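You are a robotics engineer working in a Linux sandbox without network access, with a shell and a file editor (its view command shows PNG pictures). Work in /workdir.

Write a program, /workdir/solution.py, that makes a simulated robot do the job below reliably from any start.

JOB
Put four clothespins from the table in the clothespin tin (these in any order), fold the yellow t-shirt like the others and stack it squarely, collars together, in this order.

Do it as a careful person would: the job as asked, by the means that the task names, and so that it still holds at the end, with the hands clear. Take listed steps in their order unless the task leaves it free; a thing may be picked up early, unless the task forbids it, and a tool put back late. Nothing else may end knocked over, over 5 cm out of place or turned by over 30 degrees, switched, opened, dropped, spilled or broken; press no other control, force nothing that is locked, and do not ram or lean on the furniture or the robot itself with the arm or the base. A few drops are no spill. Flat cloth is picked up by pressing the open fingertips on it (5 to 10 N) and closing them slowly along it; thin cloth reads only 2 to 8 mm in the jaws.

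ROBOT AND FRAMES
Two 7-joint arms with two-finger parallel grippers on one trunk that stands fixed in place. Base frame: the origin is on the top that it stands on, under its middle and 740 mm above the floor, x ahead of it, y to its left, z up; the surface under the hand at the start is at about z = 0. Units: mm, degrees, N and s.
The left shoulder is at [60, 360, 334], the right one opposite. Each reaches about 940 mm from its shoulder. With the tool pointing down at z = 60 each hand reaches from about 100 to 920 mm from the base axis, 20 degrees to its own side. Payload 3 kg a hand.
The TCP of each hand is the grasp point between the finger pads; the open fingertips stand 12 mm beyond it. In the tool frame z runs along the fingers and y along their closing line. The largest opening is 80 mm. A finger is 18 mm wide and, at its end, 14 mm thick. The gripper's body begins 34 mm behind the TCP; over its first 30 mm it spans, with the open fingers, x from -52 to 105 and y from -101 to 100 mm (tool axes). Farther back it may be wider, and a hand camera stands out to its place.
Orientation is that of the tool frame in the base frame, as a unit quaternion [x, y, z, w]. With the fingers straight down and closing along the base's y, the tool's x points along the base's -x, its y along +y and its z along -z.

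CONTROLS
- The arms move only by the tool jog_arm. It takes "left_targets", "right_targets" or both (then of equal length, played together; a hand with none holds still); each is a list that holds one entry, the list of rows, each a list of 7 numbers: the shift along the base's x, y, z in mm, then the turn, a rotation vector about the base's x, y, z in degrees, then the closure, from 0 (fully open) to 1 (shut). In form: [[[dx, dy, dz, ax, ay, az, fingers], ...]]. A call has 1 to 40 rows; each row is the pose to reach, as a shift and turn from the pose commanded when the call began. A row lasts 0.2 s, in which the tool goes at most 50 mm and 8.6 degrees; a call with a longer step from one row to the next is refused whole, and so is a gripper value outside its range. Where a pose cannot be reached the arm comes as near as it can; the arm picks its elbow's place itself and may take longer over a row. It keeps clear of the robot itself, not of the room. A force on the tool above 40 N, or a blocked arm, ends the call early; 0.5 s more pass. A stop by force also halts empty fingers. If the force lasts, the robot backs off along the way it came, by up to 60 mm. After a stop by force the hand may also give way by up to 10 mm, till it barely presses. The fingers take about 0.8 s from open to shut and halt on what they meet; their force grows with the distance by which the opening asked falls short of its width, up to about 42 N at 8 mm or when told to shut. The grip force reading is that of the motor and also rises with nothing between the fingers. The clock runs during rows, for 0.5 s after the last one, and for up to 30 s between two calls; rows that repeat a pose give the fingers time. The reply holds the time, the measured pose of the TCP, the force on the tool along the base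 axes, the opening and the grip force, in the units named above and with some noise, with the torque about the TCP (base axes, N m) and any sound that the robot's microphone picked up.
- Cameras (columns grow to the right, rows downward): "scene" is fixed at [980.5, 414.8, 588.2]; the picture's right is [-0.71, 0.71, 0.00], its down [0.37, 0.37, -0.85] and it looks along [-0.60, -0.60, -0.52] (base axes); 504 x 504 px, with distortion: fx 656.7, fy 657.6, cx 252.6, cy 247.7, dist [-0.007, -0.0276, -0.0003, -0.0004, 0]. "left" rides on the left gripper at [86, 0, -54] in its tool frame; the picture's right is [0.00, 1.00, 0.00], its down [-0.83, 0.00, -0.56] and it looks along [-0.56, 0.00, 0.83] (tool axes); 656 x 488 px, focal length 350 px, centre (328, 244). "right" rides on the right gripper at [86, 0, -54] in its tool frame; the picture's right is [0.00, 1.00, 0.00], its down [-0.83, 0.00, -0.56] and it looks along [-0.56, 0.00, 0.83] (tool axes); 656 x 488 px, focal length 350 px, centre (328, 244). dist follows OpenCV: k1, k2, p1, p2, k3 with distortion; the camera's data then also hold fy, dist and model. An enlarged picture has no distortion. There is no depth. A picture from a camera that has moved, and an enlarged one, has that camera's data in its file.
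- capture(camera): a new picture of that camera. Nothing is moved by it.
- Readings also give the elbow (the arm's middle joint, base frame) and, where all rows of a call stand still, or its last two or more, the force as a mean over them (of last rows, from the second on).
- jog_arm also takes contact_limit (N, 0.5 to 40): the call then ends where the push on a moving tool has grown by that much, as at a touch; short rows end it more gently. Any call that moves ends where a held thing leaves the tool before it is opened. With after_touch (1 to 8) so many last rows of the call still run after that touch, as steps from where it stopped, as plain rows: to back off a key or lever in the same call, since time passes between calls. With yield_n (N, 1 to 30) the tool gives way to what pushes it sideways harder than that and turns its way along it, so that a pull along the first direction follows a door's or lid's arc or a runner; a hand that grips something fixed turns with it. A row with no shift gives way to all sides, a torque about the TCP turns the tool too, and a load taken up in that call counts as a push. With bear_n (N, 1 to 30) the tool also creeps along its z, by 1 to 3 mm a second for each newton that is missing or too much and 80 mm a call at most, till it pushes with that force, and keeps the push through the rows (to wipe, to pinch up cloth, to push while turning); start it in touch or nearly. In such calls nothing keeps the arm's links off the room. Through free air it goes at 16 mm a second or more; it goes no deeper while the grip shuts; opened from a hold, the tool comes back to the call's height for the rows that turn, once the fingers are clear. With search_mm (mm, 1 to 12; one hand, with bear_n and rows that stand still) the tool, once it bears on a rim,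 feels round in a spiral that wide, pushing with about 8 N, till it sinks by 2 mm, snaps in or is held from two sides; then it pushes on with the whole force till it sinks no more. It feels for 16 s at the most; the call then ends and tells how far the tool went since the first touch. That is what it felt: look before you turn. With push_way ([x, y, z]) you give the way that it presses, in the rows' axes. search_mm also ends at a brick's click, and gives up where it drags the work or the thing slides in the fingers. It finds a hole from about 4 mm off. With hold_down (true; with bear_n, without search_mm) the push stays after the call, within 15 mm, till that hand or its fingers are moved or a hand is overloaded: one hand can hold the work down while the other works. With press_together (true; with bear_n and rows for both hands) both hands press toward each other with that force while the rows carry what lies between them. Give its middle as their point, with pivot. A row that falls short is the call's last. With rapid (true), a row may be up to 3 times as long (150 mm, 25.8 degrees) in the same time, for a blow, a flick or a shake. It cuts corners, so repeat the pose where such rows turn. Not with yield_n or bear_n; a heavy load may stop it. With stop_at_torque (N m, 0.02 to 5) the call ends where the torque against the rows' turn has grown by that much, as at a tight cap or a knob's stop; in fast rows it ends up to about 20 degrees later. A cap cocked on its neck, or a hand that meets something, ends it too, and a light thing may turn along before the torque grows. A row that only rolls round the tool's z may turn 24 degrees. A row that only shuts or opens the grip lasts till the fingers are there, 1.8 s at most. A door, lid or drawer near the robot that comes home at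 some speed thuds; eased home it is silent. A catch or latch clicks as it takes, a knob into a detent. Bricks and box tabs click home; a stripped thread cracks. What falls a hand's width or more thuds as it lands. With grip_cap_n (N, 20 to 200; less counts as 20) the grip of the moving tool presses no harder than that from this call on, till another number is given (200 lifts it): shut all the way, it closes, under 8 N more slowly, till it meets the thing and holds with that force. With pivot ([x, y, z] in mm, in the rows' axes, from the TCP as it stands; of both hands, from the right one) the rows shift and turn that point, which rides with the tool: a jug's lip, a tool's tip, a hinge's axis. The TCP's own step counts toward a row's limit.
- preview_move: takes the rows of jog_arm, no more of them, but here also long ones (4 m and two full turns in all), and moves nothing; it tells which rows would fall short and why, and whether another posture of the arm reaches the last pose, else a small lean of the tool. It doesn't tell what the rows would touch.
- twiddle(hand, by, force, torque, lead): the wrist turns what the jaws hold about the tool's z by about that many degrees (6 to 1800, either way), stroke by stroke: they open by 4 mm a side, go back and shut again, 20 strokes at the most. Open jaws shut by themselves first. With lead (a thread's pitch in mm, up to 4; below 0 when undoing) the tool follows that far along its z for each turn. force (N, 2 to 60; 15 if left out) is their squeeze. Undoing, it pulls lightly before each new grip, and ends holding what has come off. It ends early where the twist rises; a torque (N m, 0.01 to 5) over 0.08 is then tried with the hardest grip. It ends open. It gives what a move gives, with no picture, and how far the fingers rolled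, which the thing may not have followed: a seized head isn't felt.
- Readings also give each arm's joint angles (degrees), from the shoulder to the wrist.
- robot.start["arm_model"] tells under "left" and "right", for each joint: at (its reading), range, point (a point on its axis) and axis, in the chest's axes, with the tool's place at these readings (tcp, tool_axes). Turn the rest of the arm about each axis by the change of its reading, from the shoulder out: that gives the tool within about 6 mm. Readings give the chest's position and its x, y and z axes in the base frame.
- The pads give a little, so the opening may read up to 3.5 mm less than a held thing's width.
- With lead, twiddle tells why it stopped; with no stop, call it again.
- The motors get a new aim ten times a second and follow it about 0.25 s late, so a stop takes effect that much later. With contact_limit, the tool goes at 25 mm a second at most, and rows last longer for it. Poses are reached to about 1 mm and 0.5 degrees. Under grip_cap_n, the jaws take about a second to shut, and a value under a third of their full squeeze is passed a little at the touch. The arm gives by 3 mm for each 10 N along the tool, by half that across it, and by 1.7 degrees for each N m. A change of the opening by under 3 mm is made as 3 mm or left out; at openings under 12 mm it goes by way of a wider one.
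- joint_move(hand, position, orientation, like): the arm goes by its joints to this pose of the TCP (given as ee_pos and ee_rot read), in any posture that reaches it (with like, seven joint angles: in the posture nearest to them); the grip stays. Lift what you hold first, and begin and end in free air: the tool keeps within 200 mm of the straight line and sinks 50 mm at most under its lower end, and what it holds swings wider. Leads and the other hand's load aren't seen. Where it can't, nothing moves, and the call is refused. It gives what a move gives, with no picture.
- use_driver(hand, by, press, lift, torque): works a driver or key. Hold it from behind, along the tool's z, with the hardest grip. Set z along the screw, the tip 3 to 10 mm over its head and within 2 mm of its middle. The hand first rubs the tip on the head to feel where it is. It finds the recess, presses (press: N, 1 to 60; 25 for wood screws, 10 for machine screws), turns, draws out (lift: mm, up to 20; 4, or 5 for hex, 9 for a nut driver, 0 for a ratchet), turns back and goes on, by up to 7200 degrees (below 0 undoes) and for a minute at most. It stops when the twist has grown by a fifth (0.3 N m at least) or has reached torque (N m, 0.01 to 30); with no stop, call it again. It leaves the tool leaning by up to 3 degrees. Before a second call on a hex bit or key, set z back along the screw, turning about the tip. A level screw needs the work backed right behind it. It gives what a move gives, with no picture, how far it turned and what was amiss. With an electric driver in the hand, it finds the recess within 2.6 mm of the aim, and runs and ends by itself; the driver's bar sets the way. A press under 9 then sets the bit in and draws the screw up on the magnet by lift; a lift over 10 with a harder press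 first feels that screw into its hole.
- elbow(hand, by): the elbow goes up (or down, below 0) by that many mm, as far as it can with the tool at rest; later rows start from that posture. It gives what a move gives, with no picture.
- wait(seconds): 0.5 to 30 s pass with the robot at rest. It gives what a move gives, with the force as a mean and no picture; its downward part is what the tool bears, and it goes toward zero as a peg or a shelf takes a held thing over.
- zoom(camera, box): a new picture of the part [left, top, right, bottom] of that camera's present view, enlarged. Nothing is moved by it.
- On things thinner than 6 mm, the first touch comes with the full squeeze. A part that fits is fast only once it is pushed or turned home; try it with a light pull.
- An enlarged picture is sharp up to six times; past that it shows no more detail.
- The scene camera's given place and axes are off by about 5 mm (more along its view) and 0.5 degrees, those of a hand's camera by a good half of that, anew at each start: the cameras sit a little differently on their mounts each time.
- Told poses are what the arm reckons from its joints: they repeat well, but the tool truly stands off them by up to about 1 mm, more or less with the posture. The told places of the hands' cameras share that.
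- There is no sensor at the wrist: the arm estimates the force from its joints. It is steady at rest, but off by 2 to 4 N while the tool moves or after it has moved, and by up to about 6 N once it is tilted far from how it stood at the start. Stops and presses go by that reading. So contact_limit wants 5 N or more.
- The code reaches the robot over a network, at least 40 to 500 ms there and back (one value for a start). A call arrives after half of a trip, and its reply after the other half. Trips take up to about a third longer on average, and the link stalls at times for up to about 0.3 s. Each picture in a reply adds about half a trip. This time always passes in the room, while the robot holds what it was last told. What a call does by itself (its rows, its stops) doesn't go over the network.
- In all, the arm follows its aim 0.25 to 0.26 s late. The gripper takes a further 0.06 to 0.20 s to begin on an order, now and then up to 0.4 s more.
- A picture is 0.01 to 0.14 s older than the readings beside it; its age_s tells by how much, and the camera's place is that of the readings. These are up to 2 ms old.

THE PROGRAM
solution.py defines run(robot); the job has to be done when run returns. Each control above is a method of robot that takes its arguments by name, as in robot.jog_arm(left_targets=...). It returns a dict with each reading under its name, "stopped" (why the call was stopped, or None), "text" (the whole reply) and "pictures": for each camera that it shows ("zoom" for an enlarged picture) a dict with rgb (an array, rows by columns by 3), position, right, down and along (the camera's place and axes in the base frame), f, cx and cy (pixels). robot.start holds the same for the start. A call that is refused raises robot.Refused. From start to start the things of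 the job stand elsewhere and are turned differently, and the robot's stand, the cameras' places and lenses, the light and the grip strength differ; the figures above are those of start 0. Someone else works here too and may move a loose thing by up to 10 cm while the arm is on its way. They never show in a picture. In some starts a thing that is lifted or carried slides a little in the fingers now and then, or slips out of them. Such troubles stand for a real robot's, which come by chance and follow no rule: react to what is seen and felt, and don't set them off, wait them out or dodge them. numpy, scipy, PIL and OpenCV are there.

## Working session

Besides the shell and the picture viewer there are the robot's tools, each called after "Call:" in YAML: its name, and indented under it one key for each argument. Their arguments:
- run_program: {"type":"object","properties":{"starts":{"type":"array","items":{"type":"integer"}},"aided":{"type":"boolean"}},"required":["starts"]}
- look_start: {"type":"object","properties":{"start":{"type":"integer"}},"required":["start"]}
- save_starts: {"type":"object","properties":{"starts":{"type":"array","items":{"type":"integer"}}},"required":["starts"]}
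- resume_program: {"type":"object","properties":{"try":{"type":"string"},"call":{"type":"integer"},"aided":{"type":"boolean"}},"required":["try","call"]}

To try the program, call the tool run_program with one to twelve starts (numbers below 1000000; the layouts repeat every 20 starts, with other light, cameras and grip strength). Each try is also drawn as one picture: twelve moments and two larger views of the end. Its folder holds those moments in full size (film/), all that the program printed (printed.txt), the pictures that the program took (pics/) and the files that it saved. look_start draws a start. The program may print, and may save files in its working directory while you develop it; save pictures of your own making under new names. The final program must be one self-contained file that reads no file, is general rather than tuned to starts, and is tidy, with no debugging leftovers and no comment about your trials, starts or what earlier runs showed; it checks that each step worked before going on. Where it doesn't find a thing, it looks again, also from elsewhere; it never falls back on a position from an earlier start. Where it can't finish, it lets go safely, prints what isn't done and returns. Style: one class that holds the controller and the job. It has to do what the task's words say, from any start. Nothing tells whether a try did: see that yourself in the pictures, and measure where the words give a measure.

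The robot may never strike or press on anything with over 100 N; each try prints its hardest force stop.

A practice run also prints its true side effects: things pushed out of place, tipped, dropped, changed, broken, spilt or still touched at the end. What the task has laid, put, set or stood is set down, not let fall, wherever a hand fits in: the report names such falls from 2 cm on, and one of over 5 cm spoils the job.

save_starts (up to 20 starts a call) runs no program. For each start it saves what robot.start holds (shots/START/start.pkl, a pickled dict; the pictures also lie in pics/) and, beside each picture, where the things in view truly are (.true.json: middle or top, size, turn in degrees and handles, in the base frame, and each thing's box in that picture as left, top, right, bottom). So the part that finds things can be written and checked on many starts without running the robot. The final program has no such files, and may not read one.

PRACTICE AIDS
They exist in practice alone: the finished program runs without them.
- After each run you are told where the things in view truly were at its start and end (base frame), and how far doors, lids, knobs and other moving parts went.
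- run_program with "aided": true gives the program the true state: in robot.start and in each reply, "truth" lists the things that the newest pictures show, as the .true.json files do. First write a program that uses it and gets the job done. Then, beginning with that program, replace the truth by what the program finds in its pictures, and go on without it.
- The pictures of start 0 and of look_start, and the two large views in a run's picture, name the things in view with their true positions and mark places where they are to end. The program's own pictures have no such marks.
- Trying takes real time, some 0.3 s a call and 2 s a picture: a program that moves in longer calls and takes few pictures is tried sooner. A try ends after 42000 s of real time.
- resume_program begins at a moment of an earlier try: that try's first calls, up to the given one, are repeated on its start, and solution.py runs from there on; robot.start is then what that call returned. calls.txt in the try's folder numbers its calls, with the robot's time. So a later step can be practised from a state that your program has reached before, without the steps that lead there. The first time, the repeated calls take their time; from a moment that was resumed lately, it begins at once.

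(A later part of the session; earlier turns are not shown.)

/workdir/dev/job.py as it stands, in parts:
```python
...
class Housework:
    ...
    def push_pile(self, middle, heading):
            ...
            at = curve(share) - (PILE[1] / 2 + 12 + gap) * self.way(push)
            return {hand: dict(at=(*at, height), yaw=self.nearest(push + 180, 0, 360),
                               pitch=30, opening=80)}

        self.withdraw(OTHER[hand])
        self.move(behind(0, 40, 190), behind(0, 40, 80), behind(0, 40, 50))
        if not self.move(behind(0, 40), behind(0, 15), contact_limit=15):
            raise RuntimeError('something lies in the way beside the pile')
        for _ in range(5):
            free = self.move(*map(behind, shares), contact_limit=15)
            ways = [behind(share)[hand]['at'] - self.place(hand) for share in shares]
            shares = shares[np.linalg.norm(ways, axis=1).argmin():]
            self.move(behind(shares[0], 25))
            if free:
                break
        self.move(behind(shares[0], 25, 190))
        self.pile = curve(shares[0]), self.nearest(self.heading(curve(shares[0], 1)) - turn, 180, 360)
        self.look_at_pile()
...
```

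```bash
cd /workdir; sed -n 760,1060p dev/job.py; cat dev/tail.py dev/exp9.py
```

```text
    def lay_strip(self, hand):
        """Hang the shirt from one hand and lay it out across the table, the other hand looking."""
        side, other = SIDE[hand], OTHER[hand]
        self.move({hand: self.above(hand, 200, pitch=None), other: self.aside(other, 90)},
                  {hand: dict(at=(560, -side * 235, 530), yaw=-side * 90),
                   other: dict(at=(470, -side * 520, 270))},
                  {hand: dict(at=(560, side * 20, 275))},
                  {hand: dict(at=(560, side * 280, 26)),
                   other: dict(at=(560, -side * 220, 400), yaw=side * 90, pitch=0)})
        self.check_hold(hand)
        return self.find_shirt(self.look(other))[0]

    def hold_longest(self, cloth, by_middle):
        """Take the lowest point in turns, until the hands hold the shirt's far-apart ends."""
        hand, other = 'left', 'right'
        if len(cloth) * 4 < 45e3:
            self.move({hand: dict(at=(*cloth.mean(0), 170), yaw=0, pitch=0, opening=50)},
                      {hand: self.above(hand, 75)}, {hand: dict(opening=0)})
        if not 0.5 < self.width(hand) < 35 or self.aim[hand]['opening']:
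            self.move({hand: self.above(hand, max(self.place(hand)[2], 170), opening=40)})
            middle = cloth[np.linalg.norm(cloth - cloth.mean(0), axis=1).argmin()]
            self.pinch({hand: (middle if by_middle else self.tip(cloth, 90), -90, 0)})
        for turn in range(4):
            self.check_hold(hand)
            cloth = self.lay_strip(hand)
            for inset in (20, 32):
                outward = 90 * SIDE[other]
                if self.pinch({other: (self.tip(cloth, outward, inset), -outward, 0)}):
                    break
            else:
                break
            if turn and self.held_line()[1] > 450 - 20 * turn:
                return
            self.release(hand)
            hand, other = other, hand
        raise RuntimeError('the ends of the shirt were not found')

    def open_up(self, cloth, by_middle):
        """Lay the shirt out by its longest diagonal, then by one end and a third corner."""
        self.hold_longest(cloth, by_middle)
        span = self.hang(330, self.held_line()[1] + 30)
        self.lay(span, (230, 0, 360), (310, 0, 280), (620, 0, 70), (680, 0, 22))
        cloth = self.overview()[0]
        third = self.tip(cloth, 180)
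        end = max(self.tip(cloth, 70), self.tip(cloth, -70), key=lambda end: abs(end[1] - third[1]))
        self.take(third, end)
        span = self.hang(370, min(490, self.held_line()[1] + 50))
        self.lay(span, (250, 0, 400), (310, 0, 320), (610, 0, 70), (670, 0, 22))

    def lay_by_hem(self, cloth, frame, face_up):
        """Take the hem's corners and draw the shirt onto the table, face down and hem near.

        Where that would leave it face up, it is set down sideways and the hands change corners.
        """
        hem = cloth[self.local(cloth, frame)[:, 0] < 130]
        self.take(*(self.tip(hem, frame[1] + 135 * side, 22) for side in (1, -1)))
        _, span, heading = self.held_line()
        span = self.hang(430, 330 if span < 275 else 0)
        if (self.way(frame[1]) @ self.way(heading - 90) > 0) == face_up:
            self.lay(span, (470, -20, 430, 135), (480, -110, 380, 170), (480, -120, 200, 170),
                     (480, 50, 22, 170))
            cloth = self.overview()[0]
            reach = cloth @ self.way(80)
            hem = cloth[reach > reach.max() - 90]
            self.take(*(self.tip(hem, heading, 22) for heading in (35, 125)), slant=(1, 0))
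            span = self.hang(430, 330 if self.held_line()[1] < 275 else 0)
        self.lay(span, (770, 0, 460), (765, 0, 350), (410, 0, 70), (295, 0, 22))

    def lay_by_shoulders(self, frame, short):
        """Take the shoulders and lay the shirt down again, so that its hem can fall open."""
        self.take(*(self.world(frame, SHIRT[4, 0] - short - 16, 128 * side) for side in (1, -1)))
        span = self.hang(400, 0)
        self.lay(span, (215, 0, 400), (275, 0, 320), (580, 0, 70), (640, 0, 22))

    def spread(self):
        """Work on the shirt until it lies flat and face down; gives its places and its frame."""
        tries = mishaps = 0
        while self.now['clock'] < PATIENCE:
            try:
                cloth, face_up = self.overview()
                frame, rating = self.find_hem(cloth)
                short, sides, top = self.flaws(cloth, frame)
                in_place = abs(frame[0] - (275, 0)).max() < 45 and abs(frame[1]) < 15
                squared = in_place and rating > 0.85 and not face_up and top < 16
                if squared and short < 22 + 8 * tries and sides < 14 + 3 * tries:
                    return cloth, self.middle_line(cloth, frame)
                tries = tries + 1 if rating > 0.58 and tries < 4 else 0
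                if not tries:
                    self.open_up(cloth, by_middle=mishaps % 2)
                elif squared:
                    self.lay_by_shoulders(frame, short)
                else:
                    self.lay_by_hem(cloth, frame, face_up)
            except self.errors as trouble:
                print('Spreading the shirt:', trouble)
                mishaps += 1
                self.let_go()
        raise RuntimeError('the shirt could not be spread out')

    # ------------------------------------------------------------------ folding and stacking

    def fold_over(self, creases, inward, height, rise, stroke):
        """Take what each hand holds along an arc to its mirror place over a crease, and let it go."""
        def arc(hand, angle):
            start = self.place(hand)
            radius = (creases[hand] - start[:2]) @ inward
            return start + (*(inward * radius * (1 - np.cos(angle))),
                            (height - start[2]) * angle / np.pi + rise * radius * np.sin(angle))

        self.move(*({hand: dict(at=arc(hand, angle)) for hand in SIDE}
                    for angle in np.linspace(0, np.pi, 9)[1:]), step=36)
        self.check_hold(*SIDE)
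        self.release(*SIDE, stroke=stroke * inward)

    def fold_side(self, cloth, frame, hand, crease):
        """Fold the sleeve and hem corner on a hand's side over a line this far from the middle."""
        side = SIDE[hand]
        flat = self.local(cloth, frame) * (1, side)
        inward = self.way(frame[1] - 90 * side)
        for inset in (8, 16, 24):
            grips = {hand: self.tip(flat[abs(flat[:, 0] - 310) < 60], 90, inset + 8),
                     OTHER[hand]: (22, self.edge(flat[:, ::-1], 22) - inset)}
            if self.pinch({each: (self.world(frame, along, side * across), frame[1], 0)
                           for each, (along, across) in grips.items()}, opening=30, toward=inward):
                creases = {hand: self.world(frame, 0, side * (crease + 4)),
                           OTHER[hand]: self.world(frame, 0, side * (crease - 4))}
                return self.fold_over(creases, inward, height=26, rise=0.7, stroke=35)
        raise RuntimeError('the fingers missed the side of the shirt')

    def fold_sides(self):
        """Spread the shirt on the cleared table and fold both sides in, to the width of the others."""
        if self.pile_home:
            self.clear_pile()
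        cloth, frame = self.spread()
        self.fold_side(cloth, frame, 'left', STRIP[1] / 2)
        cloth = self.overview(8)[0]
        flat = self.local(cloth, frame)[:, ::-1]
        reach = np.array([self.edge(flat, along) for along in range(30, 371, 20)])
        if abs(reach - STRIP[1] / 2).max() > 25:
            return False
        self.fold_side(cloth, frame, 'right', STRIP[1] - np.median(reach))
        return True

    def take_end(self, cloth, heading, depth, height):
        """Gather the corners of the end from which the cloth runs along a heading, this deep."""
        frame = np.zeros(2), heading
        flat = self.local(cloth, frame)
        middle = np.median(flat[flat[:, 0] < flat[:, 0].min() + 100, 1])
        ends = [-self.edge(flat * (-1, 1), middle + 66 * side) for side in (1, -1)]
        for depth in (depth, depth + 6, depth + 14):
            spots = [self.world(frame, end + depth / 2 - 4, middle + 73 * side)
                     for end, side in zip(ends, (1, -1))]
            if self.pinch_pair(*sorted(spots, key=lambda spot: -spot[1]), height=height,
                               opening=depth + 8, toward=self.way(heading)):
                return depth
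        raise RuntimeError('the fingers missed the end of the shirt')

    def fold_down(self):
        """Roll the collar over onto the hem, so low that the sleeves cannot swing out."""
        cloth, face_up = self.overview(8)
        frame, size = self.rectangle(cloth, 0)
        if face_up or (abs(size - STRIP) > (35, 28)).any() or len(cloth) * 4 < 0.86 * size.prod():
            return False
        depth = self.take_end(cloth, frame[1] + 180, 40, 5)
        crease = self.world(frame, size[0] / 2 - PILE[0] - 9 - depth / 2, 0)
        self.fold_over(dict.fromkeys(SIDE, crease), -self.way(frame[1]), height=34, rise=0.36,
                       stroke=depth + 6)
        return True

    def neat(self, cloth, face_up):
        """Whether the shirt lies front up with the size of the others and nothing sticking out."""
        frame, size = self.rectangle(cloth, 180)
        flat = self.local(cloth, frame)[:, ::-1]
        sides = np.array([[self.edge(flat * (side, 1), along) for along in range(-90, 71, 8)]
                          for side in (1, -1)])
        return (face_up and abs(size - PILE).max() < 23 and len(cloth) * 4 > 0.84 * size.prod()
                and (sides.max(1) - np.median(sides, 1)).max() < 12)

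    def draw_on(self, cloth, frame, height):
        """Take the shirt by its fold, where it lies this high, and lay its frame over the pile's.

        It goes nearly hanging, since a shirt that slides over the pile drags the top one along.
        """
        path = (215, 100), (160, 135), (95, 135), (50, 100), (8, 55), (-13, 28)
        lag = self.local(frame[0], self.pile)[0]
        self.take_end(cloth, frame[1], 26, height + 10)
        grips = {hand: self.local(self.place(hand)[:2], frame) for hand in SIDE}
        self.move({hand: self.above(hand, height + 55) for hand in SIDE},
                  *({hand: dict(at=(*self.world(self.pile, along + ahead, across), PILE_HEIGHT + above),
                                yaw=self.aim[hand]['yaw'] + self.pile[1] - frame[1], pitch=None)
                     for hand, (along, across) in grips.items()}
                    for ahead, above in path if ahead < lag), step=22)
        self.check_hold(*SIDE)
        self.release(*SIDE)

    def slide_on_pile(self):
        """Push the pile behind the folded shirt and draw that up onto it."""
        for pile_in_line in (False, True):
            cloth, face_up = self.overview(15, (380, 70, 540))
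            frame, size = self.rectangle(cloth, 180)
            behind = self.world(frame, -(size[0] + PILE[0]) / 2 - 50, 0)
            if not self.neat(cloth, face_up) or size[1] > PILE[1] + 14 or behind[0] > 680:
                return False
            if not pile_in_line:
                self.move_pile(behind, frame[1])
        self.draw_on(cloth, frame, 0)
        return True

    def stacked(self):
        """Whether the shirt lies neatly on the pile and along its edges.

        Where it has dragged the pile along, the pile's far end shows, and it is drawn farther on.
        """
        for first in (True, False):
            picture = self.look_down((min(self.pile[0][0] - 40, 575), 70, 480), 16)
            cloth, face_up = self.find_shirt(picture, PILE_HEIGHT + 15)
            far_end = self.local(self.find_blue(picture), self.pile)[:, 0].min(initial=-PILE[0] / 2)
            self.pile = self.world(self.pile, far_end + PILE[0] / 2, 0), self.pile[1]
            top = self.rectangle(cloth, self.pile[1])[0]
            self.pile_under_shirt = self.local(self.pile[0], top), self.pile[1] - top[1]
            flat = self.local(cloth, self.pile)
            near, far = flat.max(0) - np.divide(PILE, 2), flat.min(0) + np.divide(PILE, 2)
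            if not first or far[0] < 17:
                return self.neat(cloth, face_up) and np.abs([near, far]).max() < 22
            middle = self.world(top, self.local(cloth, top)[:, 0].min() + PILE[0] / 2 - 7, 0)
            self.draw_on(cloth, (middle, top[1]), PILE_HEIGHT)

    def clear_pile(self):
        """Draw the shirt off the pile if it lies on it, and push the pile back to its place."""
        self.pile_under_shirt = None
        for _ in range(3):
            cloth = self.overview(PILE_HEIGHT)[0]
            if self.within(cloth, self.pile, PILE, 0).sum() < 200:
                return self.move_pile(*self.pile_home)
            spot = self.tip(cloth, 0, 35)
            if self.pinch({'left': (spot, -90, 0)}, height=PILE_HEIGHT + 10):
                self.move({'left': dict(at=(*spot, 330), pitch=None)}, {'left': dict(at=(330, 0, 330))},
                          {'left': dict(at=(330, 0, 30))})
                self.release('left')
        raise RuntimeError('the shirt could not be taken off the pile')

    def stack_shirt(self):
        """Fold the shirt and stack it.

        Each step looks at the shirt and tells whether it lay as it should; if not, the work begins
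        anew.  A step that only met with a mishap is tried again, but not for ever.
        """
        if np.linalg.norm(self.tin[0] - TIN_PARK) > 20:
            self.slide_tin(TIN_PARK, 0)
        steps = self.fold_sides, self.fold_down, self.slide_on_pile, self.stacked
        done = mishaps = 0
        while done < len(steps):
            try:
                done = done + 1 if steps[done]() else 0
                if not done:
                    print('The shirt does not lie as it should; folding it anew.')
            except self.errors as trouble:
                if self.now['clock'] > PATIENCE:
                    raise
                print('Folding the shirt:', trouble)
                mishaps += 1
                done = done if mishaps % 3 else 0
                self.let_go()

    # ------------------------------------------------------------------ the job

    def attempt(self, undone, step, *arguments):
        """Do a step; where it fails, let go and say what is not done."""
        try:
            step(*arguments)
            return True
        except self.errors as trouble:
            print('Not done: %s (%s).' % (undone, trouble))
        try:
            self.let_go()
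        except self.errors as trouble:
            print('The hands could not be taken clear (%s).' % trouble)
        return False

    def run(self):
        if self.attempt('the clothespins, and the shirt after them', self.fill_tin):
            self.attempt('folding and stacking the shirt', self.stack_shirt)
            if self.pile_home:
                self.attempt('putting the pile back', self.move_pile, *self.pile_home)
            if self.tin_home:
                self.attempt('putting the tin back', self.slide_tin, *self.tin_home)
            self.attempt('taking the hands clear', self.withdraw, *SIDE)


def run(robot):
    Housework(robot).run()


# ======================= development tail =======================
import time, sys
np.set_printoptions(precision=0, suppress=True, linewidth=220)


class Logged:
    def __init__(s, r, quiet=False):
        s.r = r; s.start = r.start; s.Refused = r.Refused; s.n = 0; s.truth = s.old = None; s.quiet = quiet; s.t0 = time.time()

    def __getattr__(s, name):
        def call(**kw):
            t = time.time(); out = getattr(s.r, name)(**kw); s.n += 1
            f = sys._getframe(1); who = []
            while f and len(who) < 2:
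                if f.f_code.co_name not in ('jog', 'move', 'look', 'call', 'lower'): who.append(f.f_code.co_name)
                f = f.f_back
            line = f"#{s.n} {who[0]} {name} real{time.time()-t:.0f} "
            for o in out.get('truth', []):
                if o['name'] == 'yellow t-shirt':
                    s.truth = o
                    if name == 'capture': line += f"own {np.array(o['own_corners']).astype(int).tolist()} neck {o['neck']} open {o['lies_open']} " + str({k: v for k, v in o.items() if k not in ('own_corners', 'neck', 'lies_open', 'name', 'box')}) if o != s.old else ''
                    s.old = o
            if 'clock' in out:
                hs = [h for h in SIDE if h + '_targets' in kw or kw.get('hand') == h]
                line += f"t={out['clock']} " + (f"{len(kw[hs[0]+'_targets'][0])}r " if name == 'jog_arm' else '') + str({k: v for k, v in kw.items() if 'targets' not in k} or '')
                for h in hs: line += f" {h[0].upper()}{np.array(out[h+'_ee_pos'])} w{out[h+'_grip_width']} F{np.array(out[h+'_wrist_force'])} j{np.array(out[h+'_joint angles'])}"
                line += ' ' + str(out['stopped'] or '') + ' ' + ' | '.join(l for l in out['text'].split('\n') if l and not l.startswith(('left_', 'right_', 'clock', 'chest', 'left joints', 'right joints')))[:400]
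            if not s.quiet: print(line, flush=True)
            return out
        return call


class OutOfTime(BaseException):
    pass


class Exp(Housework):
    LIMIT = 1700

    def jog(self, rows, **options):
        if self.now['clock'] > self.LIMIT: raise OutOfTime
        return super().jog(rows, **options)

    def find_hem(self, cloth):
        fr, sc = super().find_hem(cloth); print('HEM', self.robot.n, fr, round(float(sc), 2), np.round(self.flaws(cloth, fr)), 'area', len(cloth) * 4); return fr, sc

    def middle_line(self, cloth, frame):
        fr = super().middle_line(cloth, frame); print('MIDDLE', fr[0], round(float(fr[1]), 1)); return fr

    def find_shirt(self, *a):
        cloth, up = super().find_shirt(*a); fr, size = self.rectangle(cloth, 180)
        print('SHIRT', self.robot.n, 't', self.now['clock'], 'up', up, 'rect', fr[0], round(float(fr[1])), size, round(len(cloth) * 4 / size.prod(), 2)); return cloth, up

    def look_at_pile(self):
        super().look_at_pile(); print('PILE', self.robot.n, self.pile[0], round(float(self.pile[1])))

    def fold_side(self, cloth, frame, hand, crease):
        flat = self.local(cloth, frame)[:, ::-1]
        print('REACH', hand, round(crease), np.array([self.edge(flat, along) for along in range(30, 371, 20)])); return super().fold_side(cloth, frame, hand, crease)

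    def neat(self, cloth, up):
        r = super().neat(cloth, up); print('NEAT', r); return r

    def stacked(self):
        r = super().stacked(); print('STACK', r, self.pile_under_shirt); return r

    def draw_on(self, cloth, frame, height):
        print('DRAW', self.robot.n, frame[0], round(float(frame[1])), height, 'pile', self.pile[0]); super().draw_on(cloth, frame, height)

    def take_pin(self, pin, shift):
        r = super().take_pin(pin, shift); print('PIN', self.robot.n, pin[0], round(float(pin[1])), shift, r); return r

    def run(self, pins=True):
        try:
            if not pins:
                self.tin = TIN_PARK, 0; self.fill_tin = lambda: None; self.slide_tin = lambda *a: None
            super().run(); print('END', self.now['clock'])
        except OutOfTime:
            print('OUT OF TIME')
        except Exception:
            import traceback; traceback.print_exc(file=sys.stdout)


def run(robot):
    Exp(Logged(robot)).run()
```

```bash
cd /workdir; sed -i 's/        for _ in range(5):\n            free/X/' dev/job.py; python3 - <<'E'
s=open('/workdir/dev/job.py').read()
a="""        for _ in range(5):
            free ="""
assert s.count(a)==1
s=s.replace(a,"""        for _ in range(8):
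            free =""")
open('/workdir/dev/job.py','w').write(s)
E
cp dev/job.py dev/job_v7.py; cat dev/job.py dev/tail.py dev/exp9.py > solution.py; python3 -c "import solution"
```

```text
(no output)
```

Call:
run_program:
  starts: [160,164,166,168,173,175]

```text
start 160: the program ran to its end; ended at 912 s after 339 calls; force stops 0; side effects: none; picture: runs/020_start160/film.png
truly, at the start (base frame, mm): clothespin middle [655.0, -132.0, 8.0], turned 17.0 degrees; pin tin top [392.0, -165.0, 4.0], turned 89.0 degrees; clothespin middle [638.0, -238.0, 8.0], turned -6.0 degrees; clothespin middle [636.0, -195.0, 8.0], turned 4.0 degrees; clothespin middle [468.0, -126.0, 8.0], turned 98.0 degrees; yellow t-shirt middle [491.0, 170.0, 34.0], its own corners (two of the hem, then the upper outer ends) [[499.0, 208.0, 2.0], [512.0, 151.0, 2.0], [503.0, 71.0, 1.0], [435.0, 207.0, 1.0]], the middle of its top edge [492.0, 132.0, 54.0], 18% lying open; clothespin tin middle [392.0, -165.0, 25.0], turned 89.0 degrees; folded blue t-shirt middle [486.0, 478.0, 31.0], turned 67.0 degrees
truly, at the end (base frame, mm): clothespin middle [401.0, -169.0, 12.0], turned 90.0 degrees; pin tin top [390.0, -167.0, 4.0], turned 90.0 degrees; clothespin middle [382.0, -167.0, 12.0], turned 90.0 degrees; clothespin middle [403.0, -170.0, 28.0], turned 92.0 degrees; clothespin middle [383.0, -171.0, 28.0], turned 90.0 degrees; yellow t-shirt middle [503.0, 474.0, 53.0], its own corners (two of the hem, then the upper outer ends) [[440.0, 470.0, 51.0], [445.0, 534.0, 50.0], [441.0, 492.0, 54.0], [473.0, 526.0, 51.0]], the middle of its top edge [394.0, 517.0, 43.0], 29% lying open; folded blue t-shirt middle [489.0, 479.0, 31.0], turned 68.0 degrees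; folded green t-shirt middle [476.0, 476.0, 10.0], turned 66.0 degrees; clothespin tin middle [390.0, -167.0, 25.0], turned 90.0 degrees
al1 t=857.6 1r  R[570. 111.  20.] w77.7 F[-1.  1.  2.] j[36. 50.  4. 93. 46. 38. 68.]  
#320 push_pile jog_arm real2 t=859.4 4r  R[570. 110. 191.] w77.7 F[-1. -0.  3.] j[37. 32.  0. 98. 39. 50. 79.]  
#321 withdraw jog_arm real5 t=864.4 17r  R[ 481. -379.  270.] w77.7 F[-1. -1.  1.] j[ 11. -18. -14. 147.  -5.  50. -59.]  
#322 look_at_pile jog_arm real3 t=866.9 8r  L[567. 231. 404.] w34.1 F[-1. -2. -2.] j[  1.   4.  12. 101.   3.  91.  13.]  
#323 look_at_pile capture real1 
SHIRT 323 t 866.9 up True rect [516. 238.] 202 [238. 202.] 0.88
PILE 323 [515. 233.] 201
#324 push_pile jog_arm real4 t=870.9 13r  L[568.  97.  50.] w80.0 F[-1. -1.  1.] j[ 17.  43.  18.  99. -31.  69. -17.]  
#325 push_pile jog_arm real3 t=873.9 2r {'contact_limit': 15} L[560. 121.  19.] w80.0 F[-0. -1.  0.] j[ 16.  44.  16. 103. -33.  64. -16.]  
#326 push_pile jog_arm real229 t=885.9 14r {'contact_limit': 15} L[449. 375.  19.] w80.0 F[-1. -0. -2.] j[  1.  21.  -0. 148. -90.  28. -23.]  
#327 push_pile jog_arm real2 t=886.9 1r  L[439. 353.  18.] w80.0 F[-1. -0.  0.] j[  3.  20.   1. 149. -88.  29. -21.]  
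#328 push_pile jog_arm real2 t=888.6 4r  L[440. 352. 191.] w80.0 F[-1. -0. -1.] j[  4. -14.   4. 160. -49.  38. -62.]  
#329 look_at_pile jog_arm real5 t=892.2 14r  L[535. 476. 404.] w80.0 F[-2. -0. -0.] j[ -8.  -3.  -4. 109.  -4.  90. -12.]  
#330 look_at_pile capture real1 
SHIRT 330 t 892.2 up True rect [493. 481.] 160 [240. 203.] 0.87
PILE 330 [489. 477.] 159
#331 hover_at_tin jog_arm real3 t=895.3 9r  R[ 359. -392.  124.] w23.8 F[-1. -1.  1.] j[  4. -15. -13. 174.  -9.  21.  -1.]  
#332 hover_at_tin capture real1 
#333 hover_at_tin jog_arm real2 t=897.4 2r  R[ 368. -389.   76.] w23.8 F[-1.  0.  2.] j[  9.  -0. -14. 172.   0.   9.  -6.]  
#334 slide_tin jog_arm real3 t=900.0 1r {'contact_limit': 12} R[ 367. -389.   50.] w23.8 F[-1. -1.  2.] j[  6.   8.  -7. 170.  14.   3. -14.]  
#335 slide_tin jog_arm real2 t=901.2 1r  R[ 367. -389.   50.] w2.6 F[-1. -1.  2.] j[  6.   8.  -7. 170.  14.   3. -14.]  
#336 slide_tin jog_arm real12 t=905.4 16r  R[ 432. -165.   50.] w21.6 F[-2. -2.  0.] j[ 15.  17.  10. 151. -13.  13. -53.]  
#337 slide_tin jog_arm real4 t=908.9 14r  R[ 486. -135.  276.] w21.6 F[-2.  0.  2.] j[ 11.   5.  14. 118.   9.  79.  21.]  
#338 slide_tin capture real1 
#339 withdraw jog_arm real3 t=911.9 8r  L[480. 380. 270.] w80.0 F[ 0. -1. -0.] j[  1. -17.  -4. 147.  -2.  50. -61.] R[ 480. -381.  270.] w21.6 F[-3. -1.  3.] j[  1. -17.  -4. 147.  -1.  50. -62.]  
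END 911.9

start 164: the program ran to its end; ended at 413 s after 170 calls; force stops 0; side effects: none; picture: runs/020_start164/film.png
truly, at the start (base frame, mm): clothespin middle [620.0, -245.0, 8.0], turned 26.0 degrees; pin tin top [390.0, -227.0, 4.0], turned 85.0 degrees; clothespin middle [661.0, -169.0, 8.0], turned -2.0 degrees; clothespin middle [480.0, -146.0, 8.0], turned 99.0 degrees; clothespin middle [574.0, -99.0, 8.0], turned -24.0 degrees; yellow t-shirt middle [489.0, 167.0, 34.0], its own corners (two of the hem, then the upper outer ends) [[558.0, 167.0, 2.0], [501.0, 167.0, 1.0], [460.0, 260.0, 1.0], [548.0, 85.0, 5.0]], the middle of its top edge [398.0, 172.0, 2.0], 21% lying open; clothespin tin middle [390.0, -227.0, 25.0], turned 85.0 degrees
truly, at the end (base frame, mm): clothespin middle [403.0, -230.0, 12.0], turned 86.0 degrees; pin tin top [393.0, -228.0, 4.0], turned 85.0 degrees; clothespin middle [383.0, -229.0, 12.0], turned 85.0 degrees; clothespin middle [402.0, -229.0, 28.0], turned 85.0 degrees; clothespin middle [380.0, -227.0, 28.0], turned 86.0 degrees; yellow t-shirt middle [563.0, 578.0, 53.0], its own corners (two of the hem, then the upper outer ends) [[491.0, 588.0, 51.0], [499.0, 618.0, 54.0], [519.0, 545.0, 60.0], [515.0, 636.0, 52.0]], the middle of its top edge [458.0, 624.0, 43.0], 28% lying open; clothespin tin middle [393.0, -228.0, 25.0], turned 85.0 degrees; folded blue t-shirt middle [551.0, 581.0, 31.0], turned 68.0 degrees; folded green t-shirt middle [539.0, 578.0, 10.0], turned 67.0 degrees
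push_pile jog_arm real1 t=359.1 1r  R[580. 119.  19.] w80.0 F[-2.  2.  0.] j[34. 51.  7. 93. 46. 30. 77.]  
#151 push_pile jog_arm real1 t=360.6 4r  R[580. 118. 190.] w80.0 F[-2.  2.  0.] j[36. 32.  3. 99. 39. 42. 89.]  
#152 withdraw jog_arm real3 t=365.0 18r  R[ 480. -380.  270.] w80.0 F[ 1.  4. -1.] j[  5. -17.  -7. 147.  -3.  50. -61.]  
#153 look_at_pile jog_arm real2 t=367.2 8r  L[602. 248. 405.] w33.6 F[1. 0. 0.] j[ 2. 10. 10. 93.  1. 93. 12.]  
#154 look_at_pile capture real1 
SHIRT 154 t 367.2 up True rect [556. 251.] 190 [236. 190.] 0.89
PILE 154 [553. 251.] 190
#155 push_pile jog_arm real3 t=371.3 15r  L[579. 107.  50.] w79.6 F[ 1. -1. -1.] j[ 17.  42.  16. 101. -36.  65. -25.]  
#156 push_pile jog_arm real2 t=374.1 2r {'contact_limit': 15} L[573. 132.  18.] w79.6 F[ 0. -2. -1.] j[ 16.  43.  14. 105. -39.  61. -24.]  
#157 push_pile jog_arm real107 t=388.8 18r {'contact_limit': 15} L[516. 475.  19.] w79.6 F[ 0. -1.  0.] j[ -6.  27.  -8. 136. -91.  21. -35.]  
#158 push_pile jog_arm real2 t=389.8 1r  L[508. 452.  19.] w79.6 F[-0. -1.  0.] j[ -4.  26.  -6. 138. -90.  23. -33.]  
#159 push_pile jog_arm real1 t=391.3 4r  L[507. 451. 190.] w79.6 F[ 1.  0. -1.] j[ -5.  -4.  -3. 150. -58.  32. -70.]  
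#160 look_at_pile jog_arm real3 t=394.8 14r  L[601. 575. 404.] w79.6 F[1. 1. 1.] j[-12.  14. -10.  87.  -3.  94. -21.]  
#161 look_at_pile capture real1 
SHIRT 161 t 394.8 up True rect [555. 580.] 160 [238. 192.] 0.89
PILE 161 [554. 581.] 160
#162 hover_at_tin jog_arm real2 t=398.0 9r  R[ 356. -387.  125.] w24.0 F[0. 1. 1.] j[ 18. -17. -31. 174. -23.  23.   9.]  
#163 hover_at_tin capture real1 
#164 hover_at_tin jog_arm real1 t=399.6 2r  R[ 366. -389.   76.] w24.0 F[-1.  0.  1.] j[ 30.  -1. -36. 172.  -2.   9.  -6.]  
#165 slide_tin jog_arm real1 t=401.3 1r {'contact_limit': 12} R[ 366. -389.   50.] w24.0 F[-3.  1.  1.] j[ 20.   8. -15. 169.  36.   3. -32.]  
#166 slide_tin jog_arm real2 t=402.5 1r  R[ 366. -389.   50.] w2.4 F[-3.  1.  1.] j[ 20.   8. -15. 169.  36.   3. -32.]  
#167 slide_tin jog_arm real7 t=406.4 15r  R[ 434. -230.   50.] w21.6 F[-1.  0. -0.] j[ 27.  14.  -6. 155.   7.  11. -71.]  
#168 slide_tin jog_arm real2 t=409.7 13r  R[ 486. -197.  276.] w21.6 F[-3.  2. -0.] j[ 27.   2.  -9. 123.   7.  79.  15.]  
#169 slide_tin capture real1 
#170 withdraw jog_arm real2 t=412.5 8r  L[480. 380. 270.] w79.6 F[1. 0. 0.] j[ -1. -17.  -2. 147.  -1.  50. -62.] R[ 479. -381.  270.] w21.6 F[ 0.  1. -1.] j[ 21. -19. -24. 147. -10.  51. -55.]  
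END 412.5

start 166: the program ran to its end; ended at 465 s after 191 calls; force stops 0; side effects: none; picture: runs/020_start166/film.png
truly, at the start (base frame, mm): clothespin middle [644.0, -181.0, 8.0], turned 5.0 degrees; pin tin top [385.0, -235.0, 4.0], turned 122.0 degrees; clothespin middle [505.0, -170.0, 8.0], turned 85.0 degrees; clothespin middle [559.0, -60.0, 8.0], turned -15.0 degrees; clothespin middle [663.0, -228.0, 8.0], turned -5.0 degrees; yellow t-shirt middle [501.0, 173.0, 34.0], its own corners (two of the hem, then the upper outer ends) [[432.0, 173.0, 2.0], [489.0, 173.0, 1.0], [530.0, 79.0, 1.0], [442.0, 255.0, 5.0]], the middle of its top edge [592.0, 168.0, 2.0], 21% lying open; clothespin tin middle [385.0, -235.0, 25.0], turned 122.0 degrees
truly, at the end (base frame, mm): clothespin middle [403.0, -225.0, 12.0], turned 125.0 degrees; pin tin top [395.0, -233.0, 4.0], turned 124.0 degrees; clothespin middle [388.0, -236.0, 12.0], turned 126.0 degrees; clothespin middle [402.0, -224.0, 28.0], turned 125.0 degrees; clothespin middle [386.0, -236.0, 28.0], turned 121.0 degrees; yellow t-shirt middle [531.0, 545.0, 54.0], its own corners (two of the hem, then the upper outer ends) [[466.0, 479.0, 52.0], [446.0, 510.0, 51.0], [491.0, 516.0, 69.0], [496.0, 557.0, 50.0]], the middle of its top edge [436.0, 494.0, 43.0], 28% lying open; folded blue t-shirt middle [517.0, 535.0, 31.0], turned 120.0 degrees; folded green t-shirt middle [510.0, 529.0, 10.0], turned 119.0 degrees; clothespin tin middle [395.0, -233.0, 25.0], turned 124.0 degrees
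 jog_arm real35 t=437.1 5r {'contact_limit': 15} L[578. 434.  20.] w79.9 F[-1.  0.  0.] j[ -4.  36.   2. 117. -37.  50. -31.] stopped in row 5 (left hand): the force on the tool changed by as much as was asked; the commanded pose now lies on the row's line, as far along as the tool got stopped in row 5 (left hand): the force on the tool changed by as much as was asked; the commanded pose now lies on the row's line, as far along as the tool got
#176 push_pile jog_arm real1 t=437.9 1r  L[590. 419.  19.] w79.9 F[-2.  1. -1.] j[ -3.  37.   3. 114. -35.  51. -30.]  
#177 push_pile jog_arm real7 t=439.6 1r {'contact_limit': 15} L[576. 442.  18.] w79.9 F[-2. -2.  0.] j[ -5.  36.   2. 117. -37.  49. -31.]  
#178 push_pile jog_arm real2 t=440.4 1r  L[590. 421.  20.] w79.9 F[-3.  1.  0.] j[ -3.  38.   3. 114. -35.  52. -30.]  
#179 push_pile jog_arm real1 t=441.8 4r  L[589. 421. 190.] w79.9 F[-3. -1. -2.] j[ -4.  17.   5. 117. -29.  67. -40.]  
#180 look_at_pile jog_arm real2 t=444.1 8r  L[568. 532. 404.] w79.9 F[-2. -1. -1.] j[-13.   6.  -4.  99.  -4.  91. -17.]  
#181 look_at_pile capture real1 
SHIRT 181 t 444.1 up True rect [523. 543.] 208 [227. 193.] 0.91
PILE 181 [519. 537.] 210
#182 hover_at_tin jog_arm real3 t=447.1 9r  R[ 352. -380.  125.] w23.8 F[-0. -0. -0.] j[ 29. -20. -44. 174. -34.  25.  18.]  
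#183 hover_at_tin capture real1 
#184 hover_at_tin jog_arm real1 t=448.6 2r  R[ 365. -383.   77.] w23.8 F[-1.  1.  1.] j[ 48.  -1. -54. 172.  -6.   8.  -1.]  
#185 slide_tin jog_arm real1 t=450.3 1r {'contact_limit': 12} R[ 367. -384.   50.] w23.8 F[-2.  1.  0.] j[ 32.  10. -24. 167.  46.   5. -38.]  
#186 slide_tin jog_arm real2 t=451.5 1r  R[ 366. -384.   49.] w2.6 F[-2.  1.  0.] j[ 32.  10. -24. 167.  46.   5. -38.]  
#187 slide_tin jog_arm real10 t=456.4 20r  R[ 426. -206.   50.] w21.8 F[-2. -2.  0.] j[  33.   15.   -8.  155.    9.   11. -108.]  
#188 slide_tin jog_arm real4 t=460.6 18r  R[ 486. -199.  276.] w21.8 F[-1. -1. -0.] j[ 30.   2. -12. 123.   8.  79.  15.]  
#189 slide_tin capture real1 
#190 withdraw jog_arm real2 t=463.4 9r  L[479. 380. 270.] w79.9 F[ 1.  1. -1.] j[ -3. -17.   0. 147.  -0.  50. -62.] R[ 480. -380.  270.] w21.8 F[-1.  1. -0.] j[ 25. -20. -28. 147. -12.  51. -54.]  
#191 withdraw joint_move real1 t=464.9 {'hand': 'right', 'position': [479.5, -380.1, 270.4], 'orientation': [-0.504, 0.863, -0.001, 0.001], 'like': [0, -17, 0, 143, 0, 52, -60]} R[ 480. -380.  270.] w21.8 F[-1. -0.  0.] j[  0. -17.  -3. 147.  -1.  50. -62.]  
END 464.9

start 168: the program ran to its end; ended at 475 s after 190 calls; force stops 0; side effects: none; picture: runs/020_start168/film.png
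truly, at the start (base frame, mm): clothespin middle [650.0, -222.0, 8.0], turned -4.0 degrees; pin tin top [446.0, -150.0, 4.0], turned 93.0 degrees; clothespin middle [520.0, -226.0, 8.0], turned 89.0 degrees; clothespin middle [575.0, -94.0, 8.0], turned -16.0 degrees; clothespin middle [621.0, -161.0, 8.0], turned 1.0 degrees; yellow t-shirt middle [491.0, 170.0, 34.0], its own corners (two of the hem, then the upper outer ends) [[499.0, 208.0, 2.0], [512.0, 151.0, 2.0], [503.0, 71.0, 1.0], [435.0, 207.0, 1.0]], the middle of its top edge [492.0, 132.0, 54.0], 18% lying open; clothespin tin middle [446.0, -150.0, 25.0], turned 93.0 degrees
truly, at the end (base frame, mm): pin tin top [449.0, -153.0, 4.0], turned 93.0 degrees; clothespin middle [439.0, -155.0, 12.0], turned 93.0 degrees; clothespin middle [461.0, -152.0, 28.0], turned 91.0 degrees; clothespin middle [438.0, -151.0, 28.0], turned 92.0 degrees; yellow t-shirt middle [573.0, 569.0, 54.0], its own corners (two of the hem, then the upper outer ends) [[485.0, 574.0, 50.0], [518.0, 615.0, 52.0], [507.0, 612.0, 60.0], [545.0, 576.0, 47.0]], the middle of its top edge [464.0, 605.0, 44.0], 29% lying open; folded blue t-shirt middle [560.0, 571.0, 31.0], turned 68.0 degrees; folded green t-shirt middle [550.0, 570.0, 10.0], turned 68.0 degrees; clothespin tin middle [449.0, -153.0, 25.0], turned 93.0 degrees
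ush_pile jog_arm real30 t=435.3 16r {'contact_limit': 15} L[553. 235.  23.] w80.2 F[-0. -2. -2.] j[ 10.  34.  11. 120. -44.  51. -28.] stopped in row 5 (left hand): the force on the tool changed by as much as was asked; the commanded pose now lies on the row's line, as far along as the tool got stopped in row 5 (left hand): the force on the tool changed by as much as was asked; the commanded pose now lies on the row's line, as far along as the tool got
#175 push_pile jog_arm real1 t=436.2 1r  L[556. 208.  19.] w80.2 F[-1. -1. -2.] j[ 12.  36.  12. 117. -43.  53. -26.]  
#176 push_pile jog_arm real78 t=447.5 13r {'contact_limit': 15} L[517. 471.  18.] w80.2 F[-0. -2. -0.] j[ -4.  27.  -9. 136. -88.  21. -35.]  
#177 push_pile jog_arm real2 t=448.5 1r  L[510. 448.  19.] w80.2 F[ 0. -2. -2.] j[ -2.  26.  -8. 138. -86.  24. -34.]  
#178 push_pile jog_arm real1 t=450.0 4r  L[510. 448. 190.] w80.2 F[ 0. -0. -2.] j[ -3.  -3.  -4. 149. -55.  33. -69.]  
#179 look_at_pile jog_arm real3 t=453.5 14r  L[599. 573. 404.] w80.2 F[-0. -2. -1.] j[-11.  14. -10.  87.  -3.  94. -21.]  
#180 look_at_pile capture real1 
SHIRT 180 t 453.5 up True rect [559. 575.] 158 [237. 197.] 0.89
PILE 180 [558. 572.] 158
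#181 hover_at_tin jog_arm real2 t=456.7 9r  R[ 350. -385.  124.] w23.9 F[ 0. -0.  0.] j[ 31. -21. -49. 174. -39.  26.  21.]  
#182 hover_at_tin capture real1 
#183 hover_at_tin jog_arm real1 t=458.6 2r  R[ 365. -386.   76.] w23.9 F[ 1. -0.  1.] j[ 55.  -1. -62. 172.  -6.   9.  -2.]  
#184 slide_tin jog_arm real1 t=460.4 1r {'contact_limit': 12} R[ 366. -385.   50.] w23.9 F[ 0. -1. -1.] j[ 38.  10. -29. 167.  48.   7. -40.]  
#185 slide_tin jog_arm real2 t=461.7 1r  R[ 366. -385.   50.] w2.7 F[ 0. -1. -0.] j[ 38.  10. -29. 167.  48.   7. -40.]  
#186 slide_tin jog_arm real8 t=466.0 16r  R[ 490. -149.   50.] w21.7 F[-0.  0. -0.] j[ 42.  23. -13. 140.  17.  19. -79.]  
#187 slide_tin jog_arm real3 t=469.6 14r  R[ 537. -121.  276.] w21.7 F[ 0. -1. -3.] j[ 50.  16. -29. 106.  15.  84.  15.]  
#188 slide_tin capture real1 
#189 withdraw jog_arm real2 t=472.6 8r  L[479. 380. 270.] w80.2 F[ 0. -0. -2.] j[  0. -18.  -3. 148.  -1.  50. -62.] R[ 480. -380.  270.] w21.7 F[ 2. -2.  0.] j[ 39. -23. -41. 147. -18.  52. -49.]  
#190 withdraw joint_move real2 t=474.6 {'hand': 'right', 'position': [479.6, -380.0, 269.9], 'orientation': [-0.501, 0.865, 0.002, 0.003], 'like': [0, -17, 0, 143, 0, 52, -60]} R[ 480. -380.  270.] w21.7 F[0. 1. 1.] j[ -1. -18.  -2. 148.  -0.  50. -63.]  
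END 474.6

start 173: the program ran to its end; ended at 403 s after 174 calls; force stops 0; side effects: none; picture: runs/020_start173/film.png
truly, at the start (base frame, mm): clothespin middle [531.0, -223.0, 8.0], turned 98.0 degrees; pin tin top [439.0, -245.0, 4.0], turned 94.0 degrees; clothespin middle [623.0, -217.0, 8.0], turned -4.0 degrees; clothespin middle [655.0, -177.0, 8.0], turned 2.0 degrees; clothespin middle [555.0, -65.0, 8.0], turned 1.0 degrees; yellow t-shirt middle [489.0, 167.0, 34.0], its own corners (two of the hem, then the upper outer ends) [[558.0, 167.0, 2.0], [501.0, 167.0, 1.0], [460.0, 261.0, 1.0], [548.0, 85.0, 5.0]], the middle of its top edge [398.0, 172.0, 2.0], 21% lying open; clothespin tin middle [439.0, -245.0, 25.0], turned 94.0 degrees
truly, at the end (base frame, mm): clothespin middle [450.0, -243.0, 12.0], turned 95.0 degrees; pin tin top [440.0, -245.0, 4.0], turned 95.0 degrees; clothespin middle [432.0, -247.0, 12.0], turned 94.0 degrees; clothespin middle [450.0, -245.0, 28.0], turned 95.0 degrees; clothespin middle [430.0, -243.0, 28.0], turned 96.0 degrees; yellow t-shirt middle [507.0, 521.0, 56.0], its own corners (two of the hem, then the upper outer ends) [[427.0, 532.0, 52.0], [443.0, 573.0, 52.0], [522.0, 563.0, 51.0], [493.0, 488.0, 52.0]], the middle of its top edge [406.0, 565.0, 44.0], 27% lying open; folded blue t-shirt middle [493.0, 527.0, 31.0], turned 63.0 degrees; clothespin tin middle [440.0, -245.0, 25.0], turned 95.0 degrees; folded green t-shirt middle [482.0, 524.0, 10.0], turned 62.0 degrees
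269.] w80.0 F[ 1. -1.  1.] j[ 12. -18. -15. 147.  -6.  50. -58.]  
#156 look_at_pile jog_arm real2 t=358.4 8r  L[581. 238. 405.] w34.0 F[0. 1. 2.] j[ 2.  6. 11. 98.  2. 92. 12.]  
#157 look_at_pile capture real1 
SHIRT 157 t 358.4 up True rect [537. 246.] 202 [230. 189.] 0.91
PILE 157 [535. 244.] 201
#158 push_pile jog_arm real2 t=361.6 13r  L[587. 106.  50.] w80.0 F[ 0.  0. -1.] j[ 17.  44.  16.  96. -32.  69. -19.]  
#159 push_pile jog_arm real3 t=365.2 2r {'contact_limit': 15} L[578. 130.  19.] w80.0 F[-0.  2. -0.] j[ 16.  45.  15. 100. -33.  64. -19.]  
#160 push_pile jog_arm real118 t=378.8 16r {'contact_limit': 15} L[446. 427.  19.] w80.0 F[-1.  1. -3.] j[  -2.   21.   -6.  148. -104.   23.  -21.]  
#161 push_pile jog_arm real4 t=379.5 1r  L[436. 403.  18.] w80.0 F[-0.  2. -2.] j[   0.   20.   -4.  150. -101.   25.  -20.]  
#162 push_pile jog_arm real1 t=381.0 4r  L[435. 404. 190.] w80.0 F[-0.  2. -1.] j[  2. -17.  -4. 163. -59.  33. -67.]  
#163 look_at_pile jog_arm real3 t=384.6 15r  L[541. 524. 404.] w80.0 F[-0. -1.  1.] j[ -7.   0. -10. 105.  -4.  90. -16.]  
#164 look_at_pile capture real1 
SHIRT 164 t 384.6 up True rect [499. 531.] 154 [234. 190.] 0.91
PILE 164 [496. 531.] 152
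#165 hover_at_tin jog_arm real2 t=387.5 9r  R[ 355. -382.  125.] w23.8 F[0. 0. 0.] j[ 23. -18. -37. 174. -29.  23.  15.]  
#166 hover_at_tin capture real1 
#167 hover_at_tin jog_arm real1 t=388.8 2r  R[ 366. -384.   77.] w23.8 F[ 1. -1.  0.] j[ 40.  -1. -45. 172.  -1.   9.  -4.]  
#168 slide_tin jog_arm real1 t=390.4 1r {'contact_limit': 12} R[ 366. -384.   49.] w23.8 F[-1. -1.  0.] j[ 28.   9. -21. 168.  41.   5. -34.]  
#169 slide_tin jog_arm real2 t=391.6 1r  R[ 366. -384.   49.] w2.5 F[-0.  0.  1.] j[ 28.   9. -21. 168.  41.   5. -34.]  
#170 slide_tin jog_arm real7 t=395.7 16r  R[ 480. -242.   51.] w21.6 F[-1. -1. -1.] j[ 26.  18.  -8. 148.  10.  14. -87.]  
#171 slide_tin jog_arm real3 t=399.3 15r  R[ 527. -217.  275.] w21.6 F[-0. -0. -1.] j[ 30.   7. -15. 116.   7.  81.  11.]  
#172 slide_tin capture real1 
#173 withdraw jog_arm real2 t=401.7 8r  L[480. 380. 270.] w80.0 F[-2.  1.  1.] j[  3. -17.  -6. 147.  -2.  50. -60.] R[ 479. -380.  270.] w21.6 F[ 0. -1. -0.] j[ 26. -20. -29. 147. -12.  51. -54.]  
#174 withdraw joint_move real1 t=403.2 {'hand': 'right', 'position': [479.0, -379.6, 269.9], 'orientation': [-0.502, 0.865, 0.004, 0.0], 'like': [0, -17, 0, 143, 0, 52, -60]} R[ 479. -380.  270.] w21.6 F[ 0. -1. -1.] j[ -1. -17.  -2. 147.  -0.  51. -62.]  
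END 403.2

start 175: the program ran to its end; ended at 1234 s after 421 calls; force stops 0; side effects: none; picture: runs/020_start175/film.png
truly, at the start (base frame, mm): clothespin middle [632.0, -214.0, 8.0], turned 3.0 degrees; pin tin top [396.0, -218.0, 4.0], turned 57.0 degrees; clothespin middle [533.0, -179.0, 8.0], turned 93.0 degrees; clothespin middle [631.0, -152.0, 8.0], turned 3.0 degrees; clothespin middle [548.0, -82.0, 8.0], turned 2.0 degrees; yellow t-shirt middle [499.0, 170.0, 34.0], its own corners (two of the hem, then the upper outer ends) [[491.0, 132.0, 2.0], [478.0, 189.0, 2.0], [487.0, 269.0, 1.0], [555.0, 133.0, 1.0]], the middle of its top edge [498.0, 208.0, 54.0], 18% lying open; clothespin tin middle [396.0, -218.0, 25.0], turned 57.0 degrees
truly, at the end (base frame, mm): clothespin middle [402.0, -226.0, 12.0], turned 58.0 degrees; pin tin top [394.0, -219.0, 4.0], turned 58.0 degrees; clothespin middle [385.0, -217.0, 12.0], turned 59.0 degrees; clothespin middle [404.0, -227.0, 28.0], turned 59.0 degrees; clothespin middle [388.0, -219.0, 28.0], turned 60.0 degrees; yellow t-shirt middle [550.0, 552.0, 56.0], its own corners (two of the hem, then the upper outer ends) [[475.0, 536.0, 55.0], [486.0, 585.0, 49.0], [537.0, 545.0, 50.0], [544.0, 491.0, 51.0]], the middle of its top edge [436.0, 567.0, 43.0], 27% lying open; folded blue t-shirt middle [538.0, 554.0, 31.0], turned 83.0 degrees; clothespin tin middle [394.0, -219.0, 25.0], turned 58.0 degrees; folded green t-shirt middle [523.0, 555.0, 10.0], turned 83.0 degrees
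ed pose now lies on the row's line, as far along as the tool got stops so far: 1 | stopped in row 6 (left hand): the force on the tool changed by as much as was asked; the commanded pose now lies on the row's line, as far along as the tool got
#406 push_pile jog_arm real1 t=1199.4 1r  L[556. 286.  19.] w80.0 F[-1. -1. -0.] j[  6.  33.   8. 123. -47.  47. -30.]  stops so far: 1
#407 push_pile jog_arm real51 t=1206.7 8r {'contact_limit': 15} L[527. 444.  18.] w80.0 F[-0. -2.  0.] j[ -2.  28.  -4. 134. -69.  30. -35.]  stops so far: 1
#408 push_pile jog_arm real2 t=1207.9 1r  L[527. 419.  19.] w80.0 F[ 1. -1. -0.] j[ -1.  28.  -2. 134. -66.  32. -35.]  stops so far: 1
#409 push_pile jog_arm real1 t=1209.7 4r  L[526. 419. 191.] w80.0 F[-0. -2. -1.] j[ -3.   1.   3. 142. -45.  45. -59.]  stops so far: 1
#410 look_at_pile jog_arm real2 t=1212.9 12r  L[583. 550. 404.] w80.0 F[-0. -1. -2.] j[-12.   9.  -7.  94.  -4.  92. -18.]  stops so far: 1
#411 look_at_pile capture real1 
SHIRT 411 t 1212.9 up True rect [539. 555.] 174 [229. 181.] 0.95
PILE 411 [540. 555.] 174
#412 hover_at_tin jog_arm real2 t=1216.5 9r  R[ 357. -387.  125.] w23.9 F[ 1.  2. -0.] j[-30. -17.  33. 174.  25.  23. -22.]  stops so far: 1
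#413 hover_at_tin capture real1 
#414 hover_at_tin jog_arm real1 t=1218.8 2r  R[ 364. -387.   75.] w23.9 F[-0.  1. -1.] j[-43.  -0.  39. 172.   1.   9.  -6.]  stops so far: 1
#415 slide_tin jog_arm real1 t=1220.7 1r {'contact_limit': 12} R[ 365. -386.   50.] w23.9 F[-1.  1.  0.] j[-32.   8.  17. 169. -38.   4.  22.]  stops so far: 1
#416 slide_tin jog_arm real2 t=1222.2 1r  R[ 365. -386.   50.] w2.5 F[-1.  1.  2.] j[-33.   8.  17. 169. -38.   4.  22.]  stops so far: 1
#417 slide_tin jog_arm real6 t=1225.6 12r  R[ 429. -241.   50.] w21.7 F[-1.  2. -2.] j[-27.  18.  35. 154. -45.  15.  -7.]  stops so far: 1
#418 slide_tin jog_arm real2 t=1228.5 10r  R[ 487. -189.  276.] w21.7 F[-2.  1. -1.] j[-56.   8.  77. 122.   1.  78.  21.]  stops so far: 1
#419 slide_tin capture real1 
#420 withdraw jog_arm real2 t=1231.6 8r  L[480. 380. 270.] w80.0 F[ 1. -1.  1.] j[ -2. -17.  -1. 147.  -0.  50. -62.] R[ 480. -380.  270.] w21.7 F[-1.  1. -0.] j[-46. -24.  43. 147.  20.  52. -78.]  stops so far: 1
#421 withdraw joint_move real2 t=1234.0 {'hand': 'right', 'position': [480.0, -380.0, 269.5], 'orientation': [-0.502, 0.865, -0.001, 0.002], 'like': [0, -17, 0, 143, 0, 52, -60]} R[ 480. -380.  270.] w21.7 F[-2.  0. -1.] j[ -1. -18.  -2. 148.  -1.  49. -62.]  stops so far: 1
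END 1234.0
```

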